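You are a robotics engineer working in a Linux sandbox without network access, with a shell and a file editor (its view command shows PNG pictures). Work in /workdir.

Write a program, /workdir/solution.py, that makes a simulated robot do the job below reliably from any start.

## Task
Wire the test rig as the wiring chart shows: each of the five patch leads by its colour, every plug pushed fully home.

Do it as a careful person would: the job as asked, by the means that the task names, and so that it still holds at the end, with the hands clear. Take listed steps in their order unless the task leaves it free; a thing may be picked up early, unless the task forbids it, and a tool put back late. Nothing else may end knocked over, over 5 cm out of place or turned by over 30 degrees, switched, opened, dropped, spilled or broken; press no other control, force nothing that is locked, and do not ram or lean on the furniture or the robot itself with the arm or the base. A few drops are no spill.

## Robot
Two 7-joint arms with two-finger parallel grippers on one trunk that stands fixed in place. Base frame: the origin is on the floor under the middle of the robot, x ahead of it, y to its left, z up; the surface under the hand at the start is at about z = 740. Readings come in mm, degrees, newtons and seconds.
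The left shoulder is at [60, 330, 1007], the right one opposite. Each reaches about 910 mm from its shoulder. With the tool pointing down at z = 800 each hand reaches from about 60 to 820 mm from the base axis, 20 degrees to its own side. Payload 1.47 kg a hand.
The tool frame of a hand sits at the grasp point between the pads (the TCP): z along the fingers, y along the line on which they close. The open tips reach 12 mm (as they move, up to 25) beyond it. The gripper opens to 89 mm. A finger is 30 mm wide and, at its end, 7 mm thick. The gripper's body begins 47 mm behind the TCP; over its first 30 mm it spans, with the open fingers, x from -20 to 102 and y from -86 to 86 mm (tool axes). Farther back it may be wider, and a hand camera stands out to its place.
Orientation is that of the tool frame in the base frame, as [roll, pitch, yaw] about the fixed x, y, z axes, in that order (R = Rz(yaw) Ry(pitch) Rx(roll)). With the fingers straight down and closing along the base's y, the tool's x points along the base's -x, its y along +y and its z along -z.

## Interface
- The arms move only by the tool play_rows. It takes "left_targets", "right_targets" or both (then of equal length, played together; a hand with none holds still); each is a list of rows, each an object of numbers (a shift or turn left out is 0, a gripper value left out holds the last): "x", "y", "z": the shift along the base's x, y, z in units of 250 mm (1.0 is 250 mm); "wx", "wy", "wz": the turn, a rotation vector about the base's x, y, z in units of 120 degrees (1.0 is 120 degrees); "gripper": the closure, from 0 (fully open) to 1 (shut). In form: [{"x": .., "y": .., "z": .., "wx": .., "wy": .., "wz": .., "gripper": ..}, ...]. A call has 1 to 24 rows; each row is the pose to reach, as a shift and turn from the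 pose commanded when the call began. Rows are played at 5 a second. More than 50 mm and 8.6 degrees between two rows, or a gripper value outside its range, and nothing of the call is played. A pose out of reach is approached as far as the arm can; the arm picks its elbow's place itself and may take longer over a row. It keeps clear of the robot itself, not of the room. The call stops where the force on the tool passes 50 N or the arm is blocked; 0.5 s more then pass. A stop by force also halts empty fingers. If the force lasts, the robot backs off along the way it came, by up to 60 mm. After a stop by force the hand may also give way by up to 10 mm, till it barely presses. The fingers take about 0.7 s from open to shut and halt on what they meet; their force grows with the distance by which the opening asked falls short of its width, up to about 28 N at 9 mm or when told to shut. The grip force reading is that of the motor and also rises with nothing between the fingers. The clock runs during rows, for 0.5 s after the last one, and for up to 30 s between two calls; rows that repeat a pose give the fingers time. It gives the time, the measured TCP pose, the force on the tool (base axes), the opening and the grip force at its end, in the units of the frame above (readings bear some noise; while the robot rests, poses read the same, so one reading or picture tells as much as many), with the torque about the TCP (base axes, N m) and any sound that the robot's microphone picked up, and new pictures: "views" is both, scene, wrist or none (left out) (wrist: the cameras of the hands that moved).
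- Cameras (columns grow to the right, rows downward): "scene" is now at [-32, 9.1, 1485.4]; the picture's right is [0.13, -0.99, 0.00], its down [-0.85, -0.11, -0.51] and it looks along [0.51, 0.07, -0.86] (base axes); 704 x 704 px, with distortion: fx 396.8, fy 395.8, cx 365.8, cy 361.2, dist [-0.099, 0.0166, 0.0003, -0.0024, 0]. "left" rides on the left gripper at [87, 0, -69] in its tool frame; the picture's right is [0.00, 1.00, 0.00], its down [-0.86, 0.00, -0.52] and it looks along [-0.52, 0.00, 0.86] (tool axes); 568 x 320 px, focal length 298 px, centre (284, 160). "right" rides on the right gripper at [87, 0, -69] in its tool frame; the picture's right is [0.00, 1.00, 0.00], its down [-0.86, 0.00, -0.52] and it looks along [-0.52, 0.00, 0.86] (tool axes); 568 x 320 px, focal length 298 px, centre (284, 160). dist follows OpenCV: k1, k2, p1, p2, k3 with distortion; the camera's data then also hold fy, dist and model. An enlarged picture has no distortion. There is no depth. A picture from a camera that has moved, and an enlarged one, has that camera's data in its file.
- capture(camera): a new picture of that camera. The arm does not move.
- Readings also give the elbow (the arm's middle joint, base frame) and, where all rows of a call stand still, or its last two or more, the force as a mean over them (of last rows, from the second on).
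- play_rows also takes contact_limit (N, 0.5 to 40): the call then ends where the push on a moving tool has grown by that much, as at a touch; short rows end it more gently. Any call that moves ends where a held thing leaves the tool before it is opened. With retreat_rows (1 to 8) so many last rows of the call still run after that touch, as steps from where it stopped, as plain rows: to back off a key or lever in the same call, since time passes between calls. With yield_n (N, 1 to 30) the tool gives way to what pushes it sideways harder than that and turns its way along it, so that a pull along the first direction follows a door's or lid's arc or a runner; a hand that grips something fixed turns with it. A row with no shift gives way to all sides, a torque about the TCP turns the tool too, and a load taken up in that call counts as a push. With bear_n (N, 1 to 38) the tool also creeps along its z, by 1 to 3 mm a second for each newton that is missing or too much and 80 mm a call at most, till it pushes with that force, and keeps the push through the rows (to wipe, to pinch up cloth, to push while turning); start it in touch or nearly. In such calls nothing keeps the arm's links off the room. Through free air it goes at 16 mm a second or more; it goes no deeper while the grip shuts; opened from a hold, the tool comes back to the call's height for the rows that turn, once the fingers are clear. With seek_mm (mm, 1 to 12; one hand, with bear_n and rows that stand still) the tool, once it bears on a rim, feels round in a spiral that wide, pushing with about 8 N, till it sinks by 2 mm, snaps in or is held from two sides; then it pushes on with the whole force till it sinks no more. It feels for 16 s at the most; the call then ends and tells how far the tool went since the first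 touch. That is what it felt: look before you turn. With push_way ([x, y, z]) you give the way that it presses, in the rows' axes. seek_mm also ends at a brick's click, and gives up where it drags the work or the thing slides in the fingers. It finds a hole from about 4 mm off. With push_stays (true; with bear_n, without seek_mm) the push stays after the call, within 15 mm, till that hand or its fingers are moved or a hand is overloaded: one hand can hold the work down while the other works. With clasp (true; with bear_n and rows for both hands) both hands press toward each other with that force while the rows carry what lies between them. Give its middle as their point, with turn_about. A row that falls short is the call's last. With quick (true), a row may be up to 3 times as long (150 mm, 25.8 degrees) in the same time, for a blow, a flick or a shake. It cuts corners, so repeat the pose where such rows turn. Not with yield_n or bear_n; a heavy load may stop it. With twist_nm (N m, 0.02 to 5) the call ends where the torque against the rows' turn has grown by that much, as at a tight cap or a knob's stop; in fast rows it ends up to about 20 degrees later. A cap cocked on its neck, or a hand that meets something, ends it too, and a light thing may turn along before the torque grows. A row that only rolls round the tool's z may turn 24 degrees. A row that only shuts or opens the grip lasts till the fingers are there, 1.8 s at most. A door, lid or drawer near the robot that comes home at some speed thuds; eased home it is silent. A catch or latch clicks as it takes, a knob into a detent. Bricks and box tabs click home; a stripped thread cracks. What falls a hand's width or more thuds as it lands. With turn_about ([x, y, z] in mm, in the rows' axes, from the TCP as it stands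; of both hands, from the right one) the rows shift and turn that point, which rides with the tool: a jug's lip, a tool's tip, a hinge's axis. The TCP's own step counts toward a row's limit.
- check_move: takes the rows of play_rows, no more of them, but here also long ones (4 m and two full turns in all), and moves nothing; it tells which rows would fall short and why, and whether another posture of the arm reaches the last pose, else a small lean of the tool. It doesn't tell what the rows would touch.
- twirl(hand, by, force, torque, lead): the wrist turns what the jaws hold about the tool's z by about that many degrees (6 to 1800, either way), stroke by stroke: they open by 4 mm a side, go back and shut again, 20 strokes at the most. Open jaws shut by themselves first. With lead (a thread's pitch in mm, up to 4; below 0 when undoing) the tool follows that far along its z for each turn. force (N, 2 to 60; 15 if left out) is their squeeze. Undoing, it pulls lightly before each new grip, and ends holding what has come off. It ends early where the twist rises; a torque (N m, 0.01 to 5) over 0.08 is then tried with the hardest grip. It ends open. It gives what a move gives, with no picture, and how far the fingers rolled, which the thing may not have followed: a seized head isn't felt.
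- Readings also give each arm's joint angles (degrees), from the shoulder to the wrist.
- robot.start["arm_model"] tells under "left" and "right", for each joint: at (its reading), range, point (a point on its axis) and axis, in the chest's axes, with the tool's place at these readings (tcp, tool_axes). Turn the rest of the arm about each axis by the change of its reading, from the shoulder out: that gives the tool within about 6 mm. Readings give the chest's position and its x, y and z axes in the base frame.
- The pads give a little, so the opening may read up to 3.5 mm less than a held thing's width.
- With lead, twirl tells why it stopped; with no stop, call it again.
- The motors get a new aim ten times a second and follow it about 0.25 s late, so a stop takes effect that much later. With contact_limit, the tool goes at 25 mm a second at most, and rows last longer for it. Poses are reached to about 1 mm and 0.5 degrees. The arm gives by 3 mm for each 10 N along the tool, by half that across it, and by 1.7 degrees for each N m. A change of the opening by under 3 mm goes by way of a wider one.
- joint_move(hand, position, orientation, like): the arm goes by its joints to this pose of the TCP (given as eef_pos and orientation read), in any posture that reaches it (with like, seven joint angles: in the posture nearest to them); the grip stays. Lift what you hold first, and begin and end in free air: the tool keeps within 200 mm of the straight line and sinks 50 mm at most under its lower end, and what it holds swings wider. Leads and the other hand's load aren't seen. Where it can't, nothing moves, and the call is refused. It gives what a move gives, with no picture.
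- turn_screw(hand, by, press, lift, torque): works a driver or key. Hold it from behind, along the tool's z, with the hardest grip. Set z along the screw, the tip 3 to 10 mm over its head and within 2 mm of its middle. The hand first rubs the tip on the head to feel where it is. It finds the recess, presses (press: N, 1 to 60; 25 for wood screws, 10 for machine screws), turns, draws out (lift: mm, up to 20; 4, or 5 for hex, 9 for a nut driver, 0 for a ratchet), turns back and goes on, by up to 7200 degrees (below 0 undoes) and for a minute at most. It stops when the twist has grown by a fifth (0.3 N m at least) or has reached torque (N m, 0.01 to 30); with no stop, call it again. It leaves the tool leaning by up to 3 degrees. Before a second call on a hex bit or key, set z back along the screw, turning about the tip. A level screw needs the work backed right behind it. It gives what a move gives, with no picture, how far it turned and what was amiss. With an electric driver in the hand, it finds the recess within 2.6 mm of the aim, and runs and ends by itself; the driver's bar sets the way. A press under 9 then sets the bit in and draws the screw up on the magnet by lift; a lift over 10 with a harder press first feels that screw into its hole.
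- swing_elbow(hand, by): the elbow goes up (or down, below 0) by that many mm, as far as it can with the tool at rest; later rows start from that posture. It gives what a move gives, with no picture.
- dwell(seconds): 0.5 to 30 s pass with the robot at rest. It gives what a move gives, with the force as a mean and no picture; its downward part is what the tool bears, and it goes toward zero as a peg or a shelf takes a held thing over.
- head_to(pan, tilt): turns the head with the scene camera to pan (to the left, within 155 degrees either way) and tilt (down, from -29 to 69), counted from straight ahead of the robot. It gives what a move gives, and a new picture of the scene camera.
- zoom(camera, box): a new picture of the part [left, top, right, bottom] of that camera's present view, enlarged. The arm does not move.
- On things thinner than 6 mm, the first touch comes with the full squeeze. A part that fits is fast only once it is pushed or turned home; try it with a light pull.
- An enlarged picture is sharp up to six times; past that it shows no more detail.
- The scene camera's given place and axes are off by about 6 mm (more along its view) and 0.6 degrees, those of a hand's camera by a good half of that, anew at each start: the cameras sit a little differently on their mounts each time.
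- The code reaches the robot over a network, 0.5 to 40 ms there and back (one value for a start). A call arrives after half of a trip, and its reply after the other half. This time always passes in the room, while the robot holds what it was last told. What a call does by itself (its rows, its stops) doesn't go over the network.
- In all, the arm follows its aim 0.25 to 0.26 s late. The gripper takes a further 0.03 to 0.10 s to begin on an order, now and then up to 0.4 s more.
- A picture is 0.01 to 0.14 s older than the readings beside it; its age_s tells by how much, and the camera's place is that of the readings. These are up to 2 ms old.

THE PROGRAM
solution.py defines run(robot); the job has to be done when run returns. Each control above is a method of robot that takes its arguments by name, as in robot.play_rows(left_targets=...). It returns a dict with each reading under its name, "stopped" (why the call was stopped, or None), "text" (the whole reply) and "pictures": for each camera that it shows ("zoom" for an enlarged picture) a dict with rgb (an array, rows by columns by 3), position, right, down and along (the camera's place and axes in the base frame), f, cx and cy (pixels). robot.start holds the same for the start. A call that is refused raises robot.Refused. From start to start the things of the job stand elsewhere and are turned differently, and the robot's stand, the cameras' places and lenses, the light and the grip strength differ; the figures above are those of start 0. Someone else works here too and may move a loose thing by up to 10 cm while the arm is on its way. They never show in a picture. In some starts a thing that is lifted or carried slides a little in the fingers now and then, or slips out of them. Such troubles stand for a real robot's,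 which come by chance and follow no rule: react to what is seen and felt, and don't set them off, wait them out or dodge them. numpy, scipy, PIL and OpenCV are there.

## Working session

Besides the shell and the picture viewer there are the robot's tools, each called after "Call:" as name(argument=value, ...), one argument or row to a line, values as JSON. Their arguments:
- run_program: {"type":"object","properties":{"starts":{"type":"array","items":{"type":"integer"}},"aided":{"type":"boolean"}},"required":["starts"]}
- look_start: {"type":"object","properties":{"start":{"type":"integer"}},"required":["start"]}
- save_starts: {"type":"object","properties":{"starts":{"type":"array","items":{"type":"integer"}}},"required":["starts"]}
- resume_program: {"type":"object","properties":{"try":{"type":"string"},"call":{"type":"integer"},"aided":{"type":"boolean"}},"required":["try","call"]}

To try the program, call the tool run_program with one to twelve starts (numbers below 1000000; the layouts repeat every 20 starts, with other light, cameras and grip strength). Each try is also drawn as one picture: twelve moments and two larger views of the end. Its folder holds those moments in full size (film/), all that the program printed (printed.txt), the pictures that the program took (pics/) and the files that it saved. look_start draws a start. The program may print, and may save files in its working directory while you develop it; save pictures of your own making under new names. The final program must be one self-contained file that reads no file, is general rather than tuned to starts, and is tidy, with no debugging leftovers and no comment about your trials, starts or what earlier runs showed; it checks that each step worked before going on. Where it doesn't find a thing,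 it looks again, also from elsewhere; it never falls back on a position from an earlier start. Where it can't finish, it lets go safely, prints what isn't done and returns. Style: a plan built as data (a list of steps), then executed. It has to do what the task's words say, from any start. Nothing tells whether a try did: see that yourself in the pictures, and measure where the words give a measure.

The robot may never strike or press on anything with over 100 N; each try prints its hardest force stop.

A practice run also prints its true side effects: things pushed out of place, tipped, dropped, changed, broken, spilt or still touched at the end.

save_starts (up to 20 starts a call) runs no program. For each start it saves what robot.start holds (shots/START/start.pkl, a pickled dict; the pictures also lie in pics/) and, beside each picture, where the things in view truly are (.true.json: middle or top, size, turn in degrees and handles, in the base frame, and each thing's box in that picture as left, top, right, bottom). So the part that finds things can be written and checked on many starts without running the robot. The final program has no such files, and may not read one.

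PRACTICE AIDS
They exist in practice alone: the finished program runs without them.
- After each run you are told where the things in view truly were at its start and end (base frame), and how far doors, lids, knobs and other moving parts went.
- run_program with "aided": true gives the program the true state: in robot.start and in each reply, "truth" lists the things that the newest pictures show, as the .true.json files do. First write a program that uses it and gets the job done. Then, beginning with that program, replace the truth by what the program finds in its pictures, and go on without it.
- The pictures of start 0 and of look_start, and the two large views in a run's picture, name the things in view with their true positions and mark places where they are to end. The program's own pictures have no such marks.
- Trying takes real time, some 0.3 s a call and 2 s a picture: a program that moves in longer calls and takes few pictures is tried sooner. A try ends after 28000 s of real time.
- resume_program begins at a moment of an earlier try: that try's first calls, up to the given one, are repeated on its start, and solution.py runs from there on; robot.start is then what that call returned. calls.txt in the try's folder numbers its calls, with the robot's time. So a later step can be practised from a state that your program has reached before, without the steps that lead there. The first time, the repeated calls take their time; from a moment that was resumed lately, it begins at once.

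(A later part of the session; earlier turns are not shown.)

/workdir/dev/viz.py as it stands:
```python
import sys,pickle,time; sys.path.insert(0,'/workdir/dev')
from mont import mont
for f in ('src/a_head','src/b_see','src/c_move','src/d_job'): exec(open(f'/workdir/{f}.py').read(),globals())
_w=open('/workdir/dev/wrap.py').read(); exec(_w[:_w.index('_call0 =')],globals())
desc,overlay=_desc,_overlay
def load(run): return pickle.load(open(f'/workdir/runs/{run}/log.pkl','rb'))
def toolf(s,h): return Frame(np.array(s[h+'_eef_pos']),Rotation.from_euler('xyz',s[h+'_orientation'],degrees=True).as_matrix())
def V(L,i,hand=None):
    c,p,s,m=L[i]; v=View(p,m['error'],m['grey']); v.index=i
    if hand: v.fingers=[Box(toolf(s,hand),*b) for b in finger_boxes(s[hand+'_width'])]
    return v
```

View /workdir/runs/008_start0/film.png

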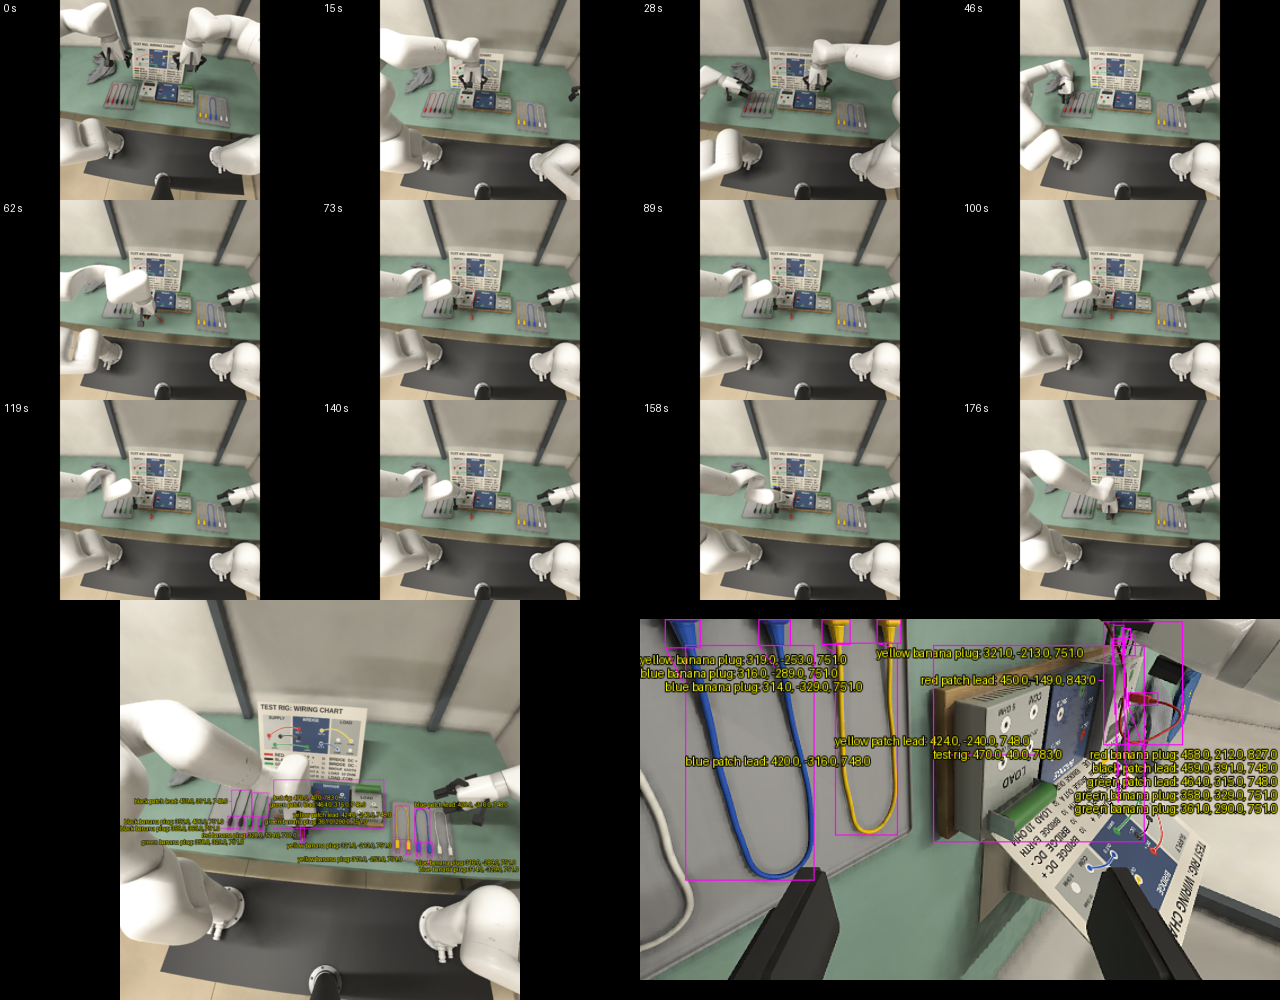

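```bash
cd /workdir; grep -n -B8 -A8 "take " runs/007_start0/printed.txt | cut -c1-300 | head -80; echo; sed -n 1,60p runs/006_start0/printed.txt | cut -c1-220
```

```text
44-  stereo #10 yellow [323.0, -210.0, 752.0] true [([321.0, -213.0, 751.0], -94.0, 90), ([319.0, -253.0, 751.0], -94.0, 90)]
45-     found c[326.2, -212.9, 752.1] psi -4 tilt 94.1 roll 4 [0.49, 0.81]
46-     found c[324.1, -253.7, 749.2] psi -3 tilt 87.3 roll 9 [0.46, 0.78]
47-    71.3 r n12 [383.7, -258.6, 795.8, -3.5, 0.6, 57.5] F [-0.1, 0.4, 0.2] w 24.6 0.0 q [142, -53, -128, 104, -17, 98, -148] stops so far: 2, the hardest at 66 N
48-    72.6 r n3 [349.6, -258.0, 774.5, -4.5, 7.0, 58.0] F [-0.2, 0.3, 0.5] w 24.6 0.1 q [136, -53, -127, 113, -17, 91, -152] stops so far: 2, the hardest at 66 N
49-    73.3 r n1 [348.6, -258.0, 773.4, -4.5, 7.0, 58.0] F [0.0, 0.2, -0.4] w 24.6 0.1 q [136, -53, -127, 113, -17, 91, -152] stops so far: 2, the hardest at 66 N
50-    74.3 r n4 [347.5, -257.8, 772.8, -4.5, 7.2, 58.0] F [-0.6, 0.3, 0.5] w 24.6 0.1 q [136, -53, -127, 113, -17, 91, -152] stops so far: 2, the hardest at 66 N | stopped in row 2 (right hand): the force on the tool changed by as much as was asked; the c
51-    75.6 r n2 [347.5, -257.9, 772.8, -4.5, 7.3, 57.9] F [0.1, 0.1, 0.2] w 13.0 27.9 q [136, -53, -127, 113, -17, 91, -152] stops so far: 2, the hardest at 66 N
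52:  take right pose [344.0, -255.0, 768.0, -3.0, 0.0, 57.0] refit c[320.6, -252.4, 750.6] psi -5 tilt 88.0 roll 2 [0.77] true [([318.0, -253.0, 752.0], -94.0, 90)] nominal [-6.7  0.  23.9] held [-6.   0.  32.5] w 13.0
53-    81.0 r n24 [265.4, -69.3, 1063.5, -0.1, 0.3, -0.1] F [-0.2, -0.1, -0.4] w 13.0 28.1 q [79, -32, -21, 128, -11, 82, -117] stops so far: 2, the hardest at 66 N
54-    82.5 r n5 [249.4, -29.8, 1058.1, -0.1, 0.1, -0.0] F [-0.4, 0.2, -0.0] w 13.0 27.9 q [81, -26, -19, 125, -8, 79, -114] stops so far: 2, the hardest at 66 N
55-    85.8 r n10 [250.1, -32.0, 940.9, -0.1, 0.1, -0.0] F [0.7, 0.6, -0.3] w 12.9 28.2 q [81, -23, -22, 142, -10, 59, -114] stops so far: 2, the hardest at 66 N
56-    88.9 r n12 [435.0, -120.1, 869.9, 0.1, -0.3, -30.0] F [0.4, -0.6, 0.2] w 12.9 28.1 q [52, -9, -22, 151, -60, 20, -97] stops so far: 2, the hardest at 66 N
57-  grip #13 c[454.0, -119.2, 842.4] psi 6 tilt 5.3 roll 7 [0.81 0.36] true [([454.0, -120.0, 840.0], -90.0, 6)] held [-4.4  1.  30.9] slant 54.7 anchors [[0.0, 0.0, 0.0], [0.0, 0.0, 0.0]]
58-    90.8 r n2 [434.8, -121.0, 851.4, 1.2, 0.2, -35.1] F [-1.2, 0.1, 2.3] w 12.9 27.9 q [48, -6, -20, 151, -84, 17, -75] stops so far: 2, the hardest at 66 N
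59-    91.5 r n1 [434.6, -120.7, 852.3, 0.7, 0.3, -35.6] F [0.5, 1.2, 1.0] w 12.9 27.6 q [49, -6, -20, 151, -84, 17, -74] stops so far: 2, the hardest at 66 N
60-    92.3 r n1 [434.8, -122.1, 852.3, 0.7, 0.2, -35.1] F [0.1, -0.5, -0.3] w 12.9 27.5 q [48, -6, -20, 151, -83, 17, -75] stops so far: 2, the hardest at 66 N
--
90-  stereo #19 yellow [326.0, -31.0, 761.0] true [([340.0, -16.0, 757.0], -75.0, 54), ([457.0, -127.0, 809.0], -33.0, 63)]
91-     found c[344.1, -15.9, 756.0] psi 9 tilt 50.4 roll -6 [0.6, 0.76]
92-    122.2 r n7 [366.5, -7.6, 828.9, 8.9, -0.1, 20.8] F [-0.6, -1.4, -0.9] w 23.8 0.1 q [72, 22, -33, 114, 24, 68, -164] stops so far: 2, the hardest at 66 N
93-    123.5 r n3 [347.6, -14.1, 791.1, 9.4, 1.6, 19.4] F [-0.4, -0.1, -0.9] w 23.8 0.1 q [72, 22, -31, 122, 27, 58, -166] stops so far: 2, the hardest at 66 N
94-    124.2 r n1 [350.9, -14.5, 791.2, 9.4, 1.7, 19.3] F [0.3, 0.0, 0.3] w 23.8 0.1 q [71, 22, -31, 121, 27, 59, -167] stops so far: 2, the hardest at 66 N
95-    124.9 r n1 [349.7, -14.6, 791.3, 9.4, 1.6, 19.3] F [-0.1, 0.2, 0.0] w 23.8 0.0 q [72, 22, -31, 122, 27, 58, -167] stops so far: 2, the hardest at 66 N
96-    126.2 r n4 [346.1, -15.8, 782.8, 9.3, 1.6, 19.8] F [-0.5, 0.6, 0.1] w 23.8 0.1 q [71, 23, -30, 122, 28, 58, -167] stops so far: 2, the hardest at 66 N
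97-    127.4 r n2 [346.1, -15.8, 782.9, 9.3, 1.6, 19.8] F [0.1, 0.1, 0.1] w 13.3 28.5 q [71, 23, -30, 122, 28, 58, -167] stops so far: 2, the hardest at 66 N
98:  take right pose [348.0, -15.0, 783.0, 9.0, -0.0, 20.0] refit c[342.4, -14.7, 755.3] psi 8 tilt 49.5 roll -8 [0.93] true [([339.0, -16.0, 757.0], -81.0, 54)] nominal [-6.7  0.  23.9] held [-7.6  0.  24.6] w 13.3
99-    132.1 r n21 [250.7, -31.6, 1059.8, -0.2, -0.1, -0.1] F [-0.3, -0.4, -0.1] w 13.3 28.3 q [81, -26, -18, 125, -8, 80, -114] stops so far: 2, the hardest at 66 N
100-    134.7 r n10 [251.7, -29.7, 940.6, -0.3, -0.2, -0.1] F [-0.7, -0.4, -0.3] w 13.3 27.4 q [81, -22, -22, 142, -9, 59, -114] stops so far: 2, the hardest at 66 N
101-    137.8 r n13 [437.8, -121.5, 862.4, 0.3, 0.1, -29.7] F [-0.3, 0.3, 0.2] w 13.3 27.7 q [53, -7, -24, 151, -62, 18, -96] stops so far: 2, the hardest at 66 N
102-  grip #22 c[457.5, -120.2, 838.9] psi 2 tilt 27.9 roll 1 [0.82 0.36] true [([455.0, -121.0, 836.0], -90.0, 29)] held [-8.   1.2 28.5] slant 32.4 anchors [[0.0, 0.0, 0.0], [0.0, 0.0, 0.0]]
103-    141.2 r n4 [426.6, -121.6, 839.3, 0.5, 0.5, -57.7] F [-0.7, 0.4, 0.1] w 13.3 27.7 q [55, -3, -14, 156, -122, 41, -26] stops so far: 2, the hardest at 66 N
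104-    141.9 r n1 [427.5, -121.4, 837.9, 0.5, 0.5, -57.7] F [-1.9, -0.4, 1.6] w 13.3 28.1 q [55, -2, -13, 156, -122, 41, -26] stops so far: 2, the hardest at 66 N
105-    142.9 r n7 [427.8, -121.2, 837.9, 0.5, 0.5, -57.7] F [-1.0, -0.2, 1.1] w 13.3 27.9 q [55, -2, -14, 156, -122, 41, -26] stops so far: 2, the hardest at 66 N | stopped in row 2 (right hand): the force on the tool changed by as much as was asked; the c
106-    143.8 r n2 [428.3, -122.0, 853.5, 0.5, 0.5, -57.6] F [-0.6, 0.6, -0.4] w 13.3 27.6 q [54, -6, -14, 157, -120, 40, -30] stops so far: 2, the hardest at 66 N
--
123-    158.2 r n2 [427.8, -121.4, 856.9, 0.2, 0.4, -62.7] F [0.0, 0.3, 0.0] w 24.0 0.0 q [55, -5, -11, 158, -121, 47, -25] stops so far: 2, the hardest at 66 N
124-    159.7 r n5 [375.0, -121.9, 883.5, 0.2, 0.4, -62.7] F [0.2, 0.4, -0.2] w 24.0 0.1 q [58, -18, -5, 166, -108, 49, -35] stops so far: 2, the hardest at 66 N
125-159.7 call 105 == connect ('yellow', 'BRIDGE OUT A') cpu 40
126-    162.8 r n13 [270.8, -111.7, 990.9, 0.0, 0.3, 10.2] F [-0.1, -0.7, -0.4] w 24.0 0.0 q [82, -34, -34, 138, -10, 78, -123] stops so far: 2, the hardest at 66 N
127-    164.0 r n3 [270.9, 19.7, 990.4, -0.0, -0.3, 10.2] F [-0.1, -0.2, 0.2] w 24.0 0.1 q [91, -10, -34, 121, 3, 73, -124] stops so far: 2, the hardest at 66 N
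128-  stereo #28 yellow [326.0, -31.0, 761.0] true [([408.0, -115.0, 802.0], 38.0, 90), ([440.0, -67.0, 807.0], 30.0, 100)]
129-     found c[410.2, -115.2, 803.2] psi -46 tilt 101.8 roll -20 [0.81, 0.86]
130-  after BRIDGE OUT A [4.876e+02 1.000e-01 7.956e+02] [([408.0, -115.0, 802.0], 38.0, 90), ([440.0, -67.0, 807.0], 30.0, 100)]
131:connect ['yellow', 'BRIDGE OUT A']: no hand can take the yellow plug
132-164.0 call 109 == recover () cpu 43
133-164.0 call 109 == connect ('yellow', 'BRIDGE OUT A') cpu 43
134-    173.7 r n7 [268.7, -289.9, 991.4, -0.1, 0.1, 9.8] F [1.3, 0.6, -0.3] w 24.0 0.1 q [64, -62, -37, 147, -25, 96, -135] stops so far: 2, the hardest at 66 N
135-    174.9 r n3 [268.6, -158.0, 990.2, 0.1, -0.3, 10.0] F [-0.3, 0.8, 0.5] w 24.0 0.0 q [79, -42, -34, 142, -15, 82, -124] stops so far: 2, the hardest at 66 N
136-  stereo #30 yellow [323.0, -210.0, 752.0] true [([408.0, -115.0, 802.0], 38.0, 90), ([440.0, -67.0, 807.0], 30.0, 100)]
137-174.9 call 113 == look_round () cpu 48
138-    179.1 r n10 [404.7, -324.7, 907.7, -0.1, 50.2, -0.2] F [0.3, -1.4, -0.2] w 24.0 0.0 q [66, -83, -84, 141, -34, 68, -163] stops so far: 2, the hardest at 66 N
139-    184.6 r n10 [418.6, -156.1, 991.1, 0.1, -0.1, 10.1] F [0.3, 0.7, -0.8] w 24.0 0.1 q [108, -31, -71, 118, -23, 82, -133] stops so far: 2, the hardest at 66 N
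--
141-  stereo #34 yellow [474.0, -74.0, 752.0] true [([408.0, -115.0, 802.0], 38.0, 90), ([440.0, -67.0, 807.0], 30.0, 100)]
142-     found c[442.6, -66.9, 806.4] psi -70 tilt 118.8 roll -25 [0.8, 0.84]
143-     found c[410.9, -114.6, 799.7] psi -54 tilt 78.7 roll -2 [0.65, 0.7]
144-    194.7 r n15 [443.7, -161.2, 859.7, -54.0, 0.2, 48.4] F [0.1, 0.1, 0.9] w 24.0 0.0 q [122, -41, -112, 122, 7, 64, -118] stops so far: 2, the hardest at 66 N
145-    195.9 r n3 [422.6, -131.6, 830.0, -52.7, 0.7, 48.9] F [0.1, 0.1, 0.7] w 24.0 0.1 q [126, -44, -113, 126, 6, 57, -118] stops so far: 2, the hardest at 66 N
146-    196.6 r n1 [424.0, -133.6, 831.0, -52.8, 0.7, 48.9] F [0.0, -0.1, 0.2] w 24.0 0.0 q [125, -43, -113, 126, 6, 58, -118] stops so far: 2, the hardest at 66 N
147-    198.1 r n5 [418.0, -126.2, 823.1, -52.7, 0.8, 48.5] F [-0.6, 0.3, -0.3] w 24.0 0.1 q [127, -43, -114, 127, 6, 55, -118] stops so far: 2, the hardest at 66 N
148-    199.2 r n2 [418.2, -127.4, 823.1, -52.6, 0.7, 48.5] F [-0.3, 0.0, 0.6] w 13.0 28.3 q [126, -43, -114, 127, 6, 56, -118] stops so far: 2, the hardest at 66 N
149:  take right pose [420.0, -127.0, 825.0, -54.0, 0.0, 49.0] refit c[409.7, -115.0, 798.8] psi -53 tilt 78.7 roll -3 [0.8] true [([408.0, -114.0, 802.0], 37.0, 90)] nominal [-10.2   0.   25.9] held [-9.8  0.  24.7] w 13.0
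150-    204.6 r n24 [318.4, -9.4, 1061.5, 0.2, 0.1, -0.1] F [0.3, -0.4, 0.6] w 12.6 27.5 q [106, -20, -46, 115, -15, 80, -116] stops so far: 2, the hardest at 66 N
151-    206.7 r n8 [250.4, 90.0, 1060.0, 0.2, 0.1, 0.0] F [-0.1, 0.3, 0.2] w 12.6 28.0 q [112, -5, -45, 106, -4, 78, -112] stops so far: 2, the hardest at 66 N
152-    210.0 r n10 [250.3, 88.7, 939.8, -0.3, -0.1, -0.0] F [0.1, -0.6, -0.1] w 12.6 28.0 q [109, 0, -43, 122, 0, 58, -114] stops so far: 2, the hardest at 66 N
153-    213.4 r n14 [466.8, -1.0, 861.9, 0.3, -0.0, -30.2] F [-0.3, 0.7, 0.4] w 12.6 27.7 q [92, 14, -50, 133, -34, 18, -106] stops so far: 2, the hardest at 66 N
154-  grip #37 c[481.4, 0.2, 840.2] psi 0 tilt 13.1 roll 1 [0.38 0.79] true [([484.0, 0.0, 841.0], 91.0, 12)] held [-3.8  1.1 23.9] slant 46.7 anchors [[0.0, 0.0, 0.0], [-0.3, -4.2, 0.0]]
155-    215.3 r n2 [468.4, -1.9, 844.8, 0.5, -0.0, -43.0] F [0.4, -0.2, -0.5] w 12.6 27.5 q [111, 30, -71, 136, -53, 4, -78] stops so far: 2, the hardest at 66 N
156-    216.1 r n1 [468.7, -0.1, 844.3, 1.1, 0.1, -43.4] F [-0.2, -0.1, -0.5] w 12.6 28.5 q [111, 31, -72, 136, -53, 3, -77] stops so far: 2, the hardest at 66 N
157-    216.8 r n1 [468.4, -0.8, 844.3, 1.2, 0.1, -43.4] F [0.4, -0.6, 0.2] w 12.6 27.6 q [112, 31, -72, 137, -54, 3, -77] stops so far: 2, the hardest at 66 N

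    1.4 l n4 [331.9, 450.4, 1062.3, -0.1, -0.1, -0.2] F [-0.4, 0.3, -0.8] w 88.9 0.1 q [46, -57, -41, 130, -34, 98, -165] 
    4.7 r n10 [329.0, -449.3, 1061.2, -0.0, 0.0, 0.0] F [-0.3, -0.8, -0.3] w 88.8 0.1 q [36, -51, -38, 131, -28, 93, -171] 
4.7 call 2 == find_rig () cpu 2
  rig [465.3  44.2 740.6] 0.28 {'scene': [0.0, 3.63, 6.9, -0.46, 0.3, -0.19], 'right': [0.0, 0.0, 0.0, 0.0, 0.0, 0.0], 'left': [0.0, 0.0, 0.0, 0.0, 0.0, 0.0]} [('scene', 12)] {'scene': [173.0, 165.0, 146.0], 'right': [15
None call 6 == read_chart () cpu 4
  chart [594. 144. 741.] -0.7 {'SUPPLY +': 'red', 'BRIDGE DC +': 'red', 'SUPPLY EARTH': 'green', 'BRIDGE EARTH': 'green', 'BRIDGE OUT A': 'yellow', 'LOAD 10 OHM': 'yellow', 'BRIDGE OUT B': 'blue', 'LOAD COM': 'blue', 'SU
None call 8 == calibrate ('left',) cpu 5
  rig [465.3  44.2 740.6] 0.28 {'scene': [0.0, 3.63, 6.9, -0.46, 0.3, -0.19], 'right': [0.0, 0.0, 0.0, 0.0, 0.0, 0.0], 'left': [0.0, 0.0, 0.0, 0.0, 0.0, 0.0]} [('scene', 12)] {'scene': [173.0, 165.0, 146.0], 'right': [15
Traceback (most recent call last):
  File "solution.py", line 1089, in run
    try: (globals().get('experiment') or _run0)(robot)
         ~~~~~~~~~~~~~~~~~~~~~~~~~~~~~~~~~~~~~~^^^^^^^
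  File "solution.py", line 1099, in experiment
    carry_out(job, PREPARATION)
    ~~~~~~~~~^^^^^^^^^^^^^^^^^^
  File "solution.py", line 985, in carry_out
    getattr(job, name)(*arguments)
    ~~~~~~~~~~~~~~~~~~^^^^^^^^^^^^
  File "solution.py", line 1066, in f
    try: r = f0(self, *a, **k)
             ~~^^^^^^^^^^^^^^^
  File "solution.py", line 756, in calibrate
    self.body.move(hand, self.eyes.aim(hand, point, distance, *np.multiply(angles, [side, side, 1])))
    ~~~~~~~~~~~~~~^^^^^^^^^^^^^^^^^^^^^^^^^^^^^^^^^^^^^^^^^^^^^^^^^^^^^^^^^^^^^^^^^^^^^^^^^^^^^^^^^^^
  File "solution.py", line 596, in move
    held = self.holds(hand) and opening is None
           ~~~~~~~~~~^^^^^^
  File "solution.py", line 569, in holds
    return 6 < self.width(hand) < 20 and self.state[f"{hand}_finger_force"] > 12
               ~~~~~~~~~~^^^^^^
  File "solution.py", line 563, in width
    return self.state[f"{hand}_width"]
           ~~~~~~~~~~^^^^^^^^^^^^^^^^^
KeyError: 'left_width'

Traceback (most recent call last):
  File "solution.py", line 1091, in run
    _pickle.dump(_D['log'], open('log.pkl', 'wb'))
    ~~~~~~~~~~~~^^^^^^^^^^^^^^^^^^^^^^^^^^^^^^^^^^
_pickle.PicklingError: Can't pickle <class '<run_path>.Frame'>: import of module '<run_path>' failed
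```

```bash
cd /workdir; cat dev/t4.py; cat dev/mont.py; cat shots/0/*.true.json 2>/dev/null | head -5; ls shots/0 shots/0/pics; python3 - <<'E'
import json
t=json.load(open('/workdir/shots/0/pics/000_scene.true.json')) if __import__('os').path.exists('/workdir/shots/0/pics/000_scene.true.json') else None
print(t)
E
```

```text
import viz
from viz import *
L=load('008_start0')
def start(c,psi,tilt,roll=0):
    e=turn(UP*psi)@[-np.sin(np.radians(tilt)),0,-np.cos(np.radians(tilt))]
    return nudged(along(np.array(c,float)-3*e,e),[0,0,0,0,0,roll])
sets=[([V(L,14),V(L,15),V(L,16,'left')],start([352,485,751],3,90)),([V(L,14),V(L,15)],start([354,445,751],3,90)),
([V(L,17,'left'),V(L,18,'left')],start([456,212,857],0,3)),([V(L,19,'left'),V(L,20,'left')],start([458,212,861],0,5)),
([V(L,21),V(L,22),V(L,23,'left')],start([329,124,760],5,46,27)),([V(L,21),V(L,22),V(L,23,'left')],start([329,124,760],5,46,-27))]
def ev(h,l,r,show=False):
    viz.BODY=np.array([h,h,l]); viz.ROUNDING=r; tot=[];ims=[]
    for vs,p in sets:
        q,sh=fit_plug(vs,p,'red'); tot.append(sh.mean())
        if show: print(desc(q),sh.round(2)); ims+=[overlay(v,q,'red',size=360,mm=34) for v in vs]
    if show: mont(ims,5,'v/a.png')
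    return np.mean(tot[:4]+[max(tot[4:])])
R=sorted(((ev(h,l,r),h,l,r) for h in (6.1,6.3,6.5,6.7) for l in (14.5,14.75,15,15.25) for r in (1.8,2.4,3,3.6)),reverse=True)
for r in R[:8]: print(np.round(r,3))
ev(*R[0][1:],show=True)
import sys,pickle,cv2,numpy as np
def mont(ims,cols,out,names=None,scale=1):
    ims=[cv2.resize(i,None,fx=scale,fy=scale,interpolation=cv2.INTER_AREA if scale<1 else cv2.INTER_CUBIC) for i in ims]
    h=max(i.shape[0] for i in ims); w=max(i.shape[1] for i in ims)
    rows=-(-len(ims)//cols); M=np.zeros((rows*h,cols*w,3),np.uint8)
    for k,i in enumerate(ims):
        i=np.ascontiguousarray(i[:,:,::-1]) if i.ndim==3 else cv2.cvtColor(i,cv2.COLOR_GRAY2BGR)
        if names: cv2.putText(i,str(names[k]),(4,16),0,.55,(255,0,255),2)
        M[k//cols*h:k//cols*h+i.shape[0],k%cols*w:k%cols*w+i.shape[1]]=i
    cv2.imwrite(out,M)
if __name__=='__main__':
    L=pickle.load(open(sys.argv[1]+'/log.pkl','rb'))
    if len(sys.argv)==2: print([(i,l[0]) for i,l in enumerate(L)]); sys.exit()
    idx=eval(sys.argv[2])
    mont([L[i][1]['rgb'] for i in idx],int(sys.argv[3]),'/workdir/v/a.png',[f'{i} {L[i][0]}' for i in idx],float(sys.argv[4]) if len(sys.argv)>4 else 1)
shots/0:
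pics
start.pkl

shots/0/pics:
000_left.json
000_left.png
000_left.true.json
000_right.json
000_right.png
000_right.true.json
000_scene.json
000_scene.png
000_scene.true.json
{'time_s': 0.0, 'things': [{'name': 'red patch lead', 'centre': [458.0, 471.0, 748.0], 'corners': [[381.0, 446.0, 751.0], [524.0, 462.0, 747.0], [517.0, 493.0, 747.0], [379.0, 487.0, 751.0]], 'top_z': 751.0, 'box': [170, 295, 206, 346]}, {'name': 'red banana plug', 'centre': [352.0, 485.0, 751.0], 'size': [13.0, 13.0, 56.0], 'yaw': -87.0, 'tilt': 90, 'foot_top_z': [745.0, 758.0], 'box': [161, 344, 172, 368]}, {'name': 'red banana plug', 'centre': [354.0, 445.0, 751.0], 'size': [13.0, 13.0, 56.0], 'yaw': -87.0, 'tilt': 90, 'foot_top_z': [745.0, 758.0], 'box': [180, 346, 190, 369]}, {'name': 'black patch lead', 'centre': [462.0, 394.0, 748.0], 'corners': [[385.0, 371.0, 751.0], [531.0, 384.0, 747.0], [529.0, 412.0, 747.0], [383.0, 411.0, 751.0]], 'top_z': 751.0, 'box': [203, 295, 237, 348]}, {'name': 'black banana plug', 'centre': [356.0, 409.0, 751.0], 'size': [13.0, 13.0, 56.0], 'yaw': -87.0, 'tilt': 90, 'foot_top_z': [745.0, 758.0], 'box': [195, 347, 205, 370]}, {'name': 'black banana plug', 'centre': [358.0, 369.0, 751.0], 'size': [13.0, 13.0, 56.0], 'yaw': -87.0, 'tilt': 90, 'foot_top_z': [745.0, 758.0], 'box': [214, 348, 223, 371]}, {'name': 'green patch lead', 'centre': [466.0, 319.0, 748.0], 'corners': [[389.0, 295.0, 751.0], [535.0, 308.0, 747.0], [533.0, 336.0, 747.0], [387.0, 335.0, 751.0]], 'top_z': 751.0, 'box': [237, 297, 270, 350]}, {'name': 'green banana plug', 'centre': [360.0, 333.0, 751.0], 'size': [13.0, 13.0, 56.0], 'yaw': -87.0, 'tilt': 90, 'foot_top_z': [745.0, 758.0], 'box': [230, 349, 239, 373]}, {'name': 'green banana plug', 'centre': [362.0, 293.0, 751.0], 'size': [13.0, 13.0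, 56.0], 'yaw': -87.0, 'tilt': 90, 'foot_top_z': [745.0, 758.0], 'box': [248, 350, 257, 374]}, {'name': 'yellow patch lead', 'centre': [424.0, -240.0, 748.0], 'corners': [[491.0, -258.0, 747.0], [490.0, -233.0, 747.0], [348.0, -215.0, 751.0], [346.0, -255.0, 751.0]], 'top_z': 751.0, 'box': [492, 338, 515, 397]}, {'name': 'yellow banana plug', 'centre': [321.0, -213.0, 751.0], 'size': [13.0, 13.0, 56.0], 'yaw': -94.0, 'tilt': 90, 'foot_top_z': [745.0, 758.0], 'box': [490, 394, 498, 420]}, {'name': 'yellow banana plug', 'centre': [319.0, -253.0, 751.0], 'size': [13.0, 13.0, 56.0], 'yaw': -94.0, 'tilt': 90, 'foot_top_z': [745.0, 758.0], 'box': [509, 397, 517, 423]}, {'name': 'blue patch lead', 'centre': [420.0, -316.0, 748.0], 'corners': [[485.0, -333.0, 747.0], [486.0, -308.0, 747.0], [343.0, -291.0, 751.0], [341.0, -331.0, 751.0]], 'top_z': 751.0, 'box': [526, 343, 551, 404]}, {'name': 'blue banana plug', 'centre': [316.0, -289.0, 751.0], 'size': [13.0, 13.0, 56.0], 'yaw': -94.0, 'tilt': 90, 'foot_top_z': [745.0, 758.0], 'box': [527, 400, 534, 426]}, {'name': 'blue banana plug', 'centre': [314.0, -329.0, 751.0], 'size': [13.0, 13.0, 56.0], 'yaw': -94.0, 'tilt': 90, 'foot_top_z': [745.0, 758.0], 'box': [546, 404, 554, 430]}, {'name': 'test rig', 'centre': [470.0, 40.0, 783.0], 'size': [410.0, 160.0, 87.0], 'yaw': -90.0, 'tilt': 0, 'foot_top_z': [740.0, 827.0], 'box': [278, 282, 470, 377]}]}
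```

```bash
cd /workdir; python3 dev/mont.py runs/008_start0 "[14,15,16,21,22,23]" 3 1
```

```text
(no output)
```

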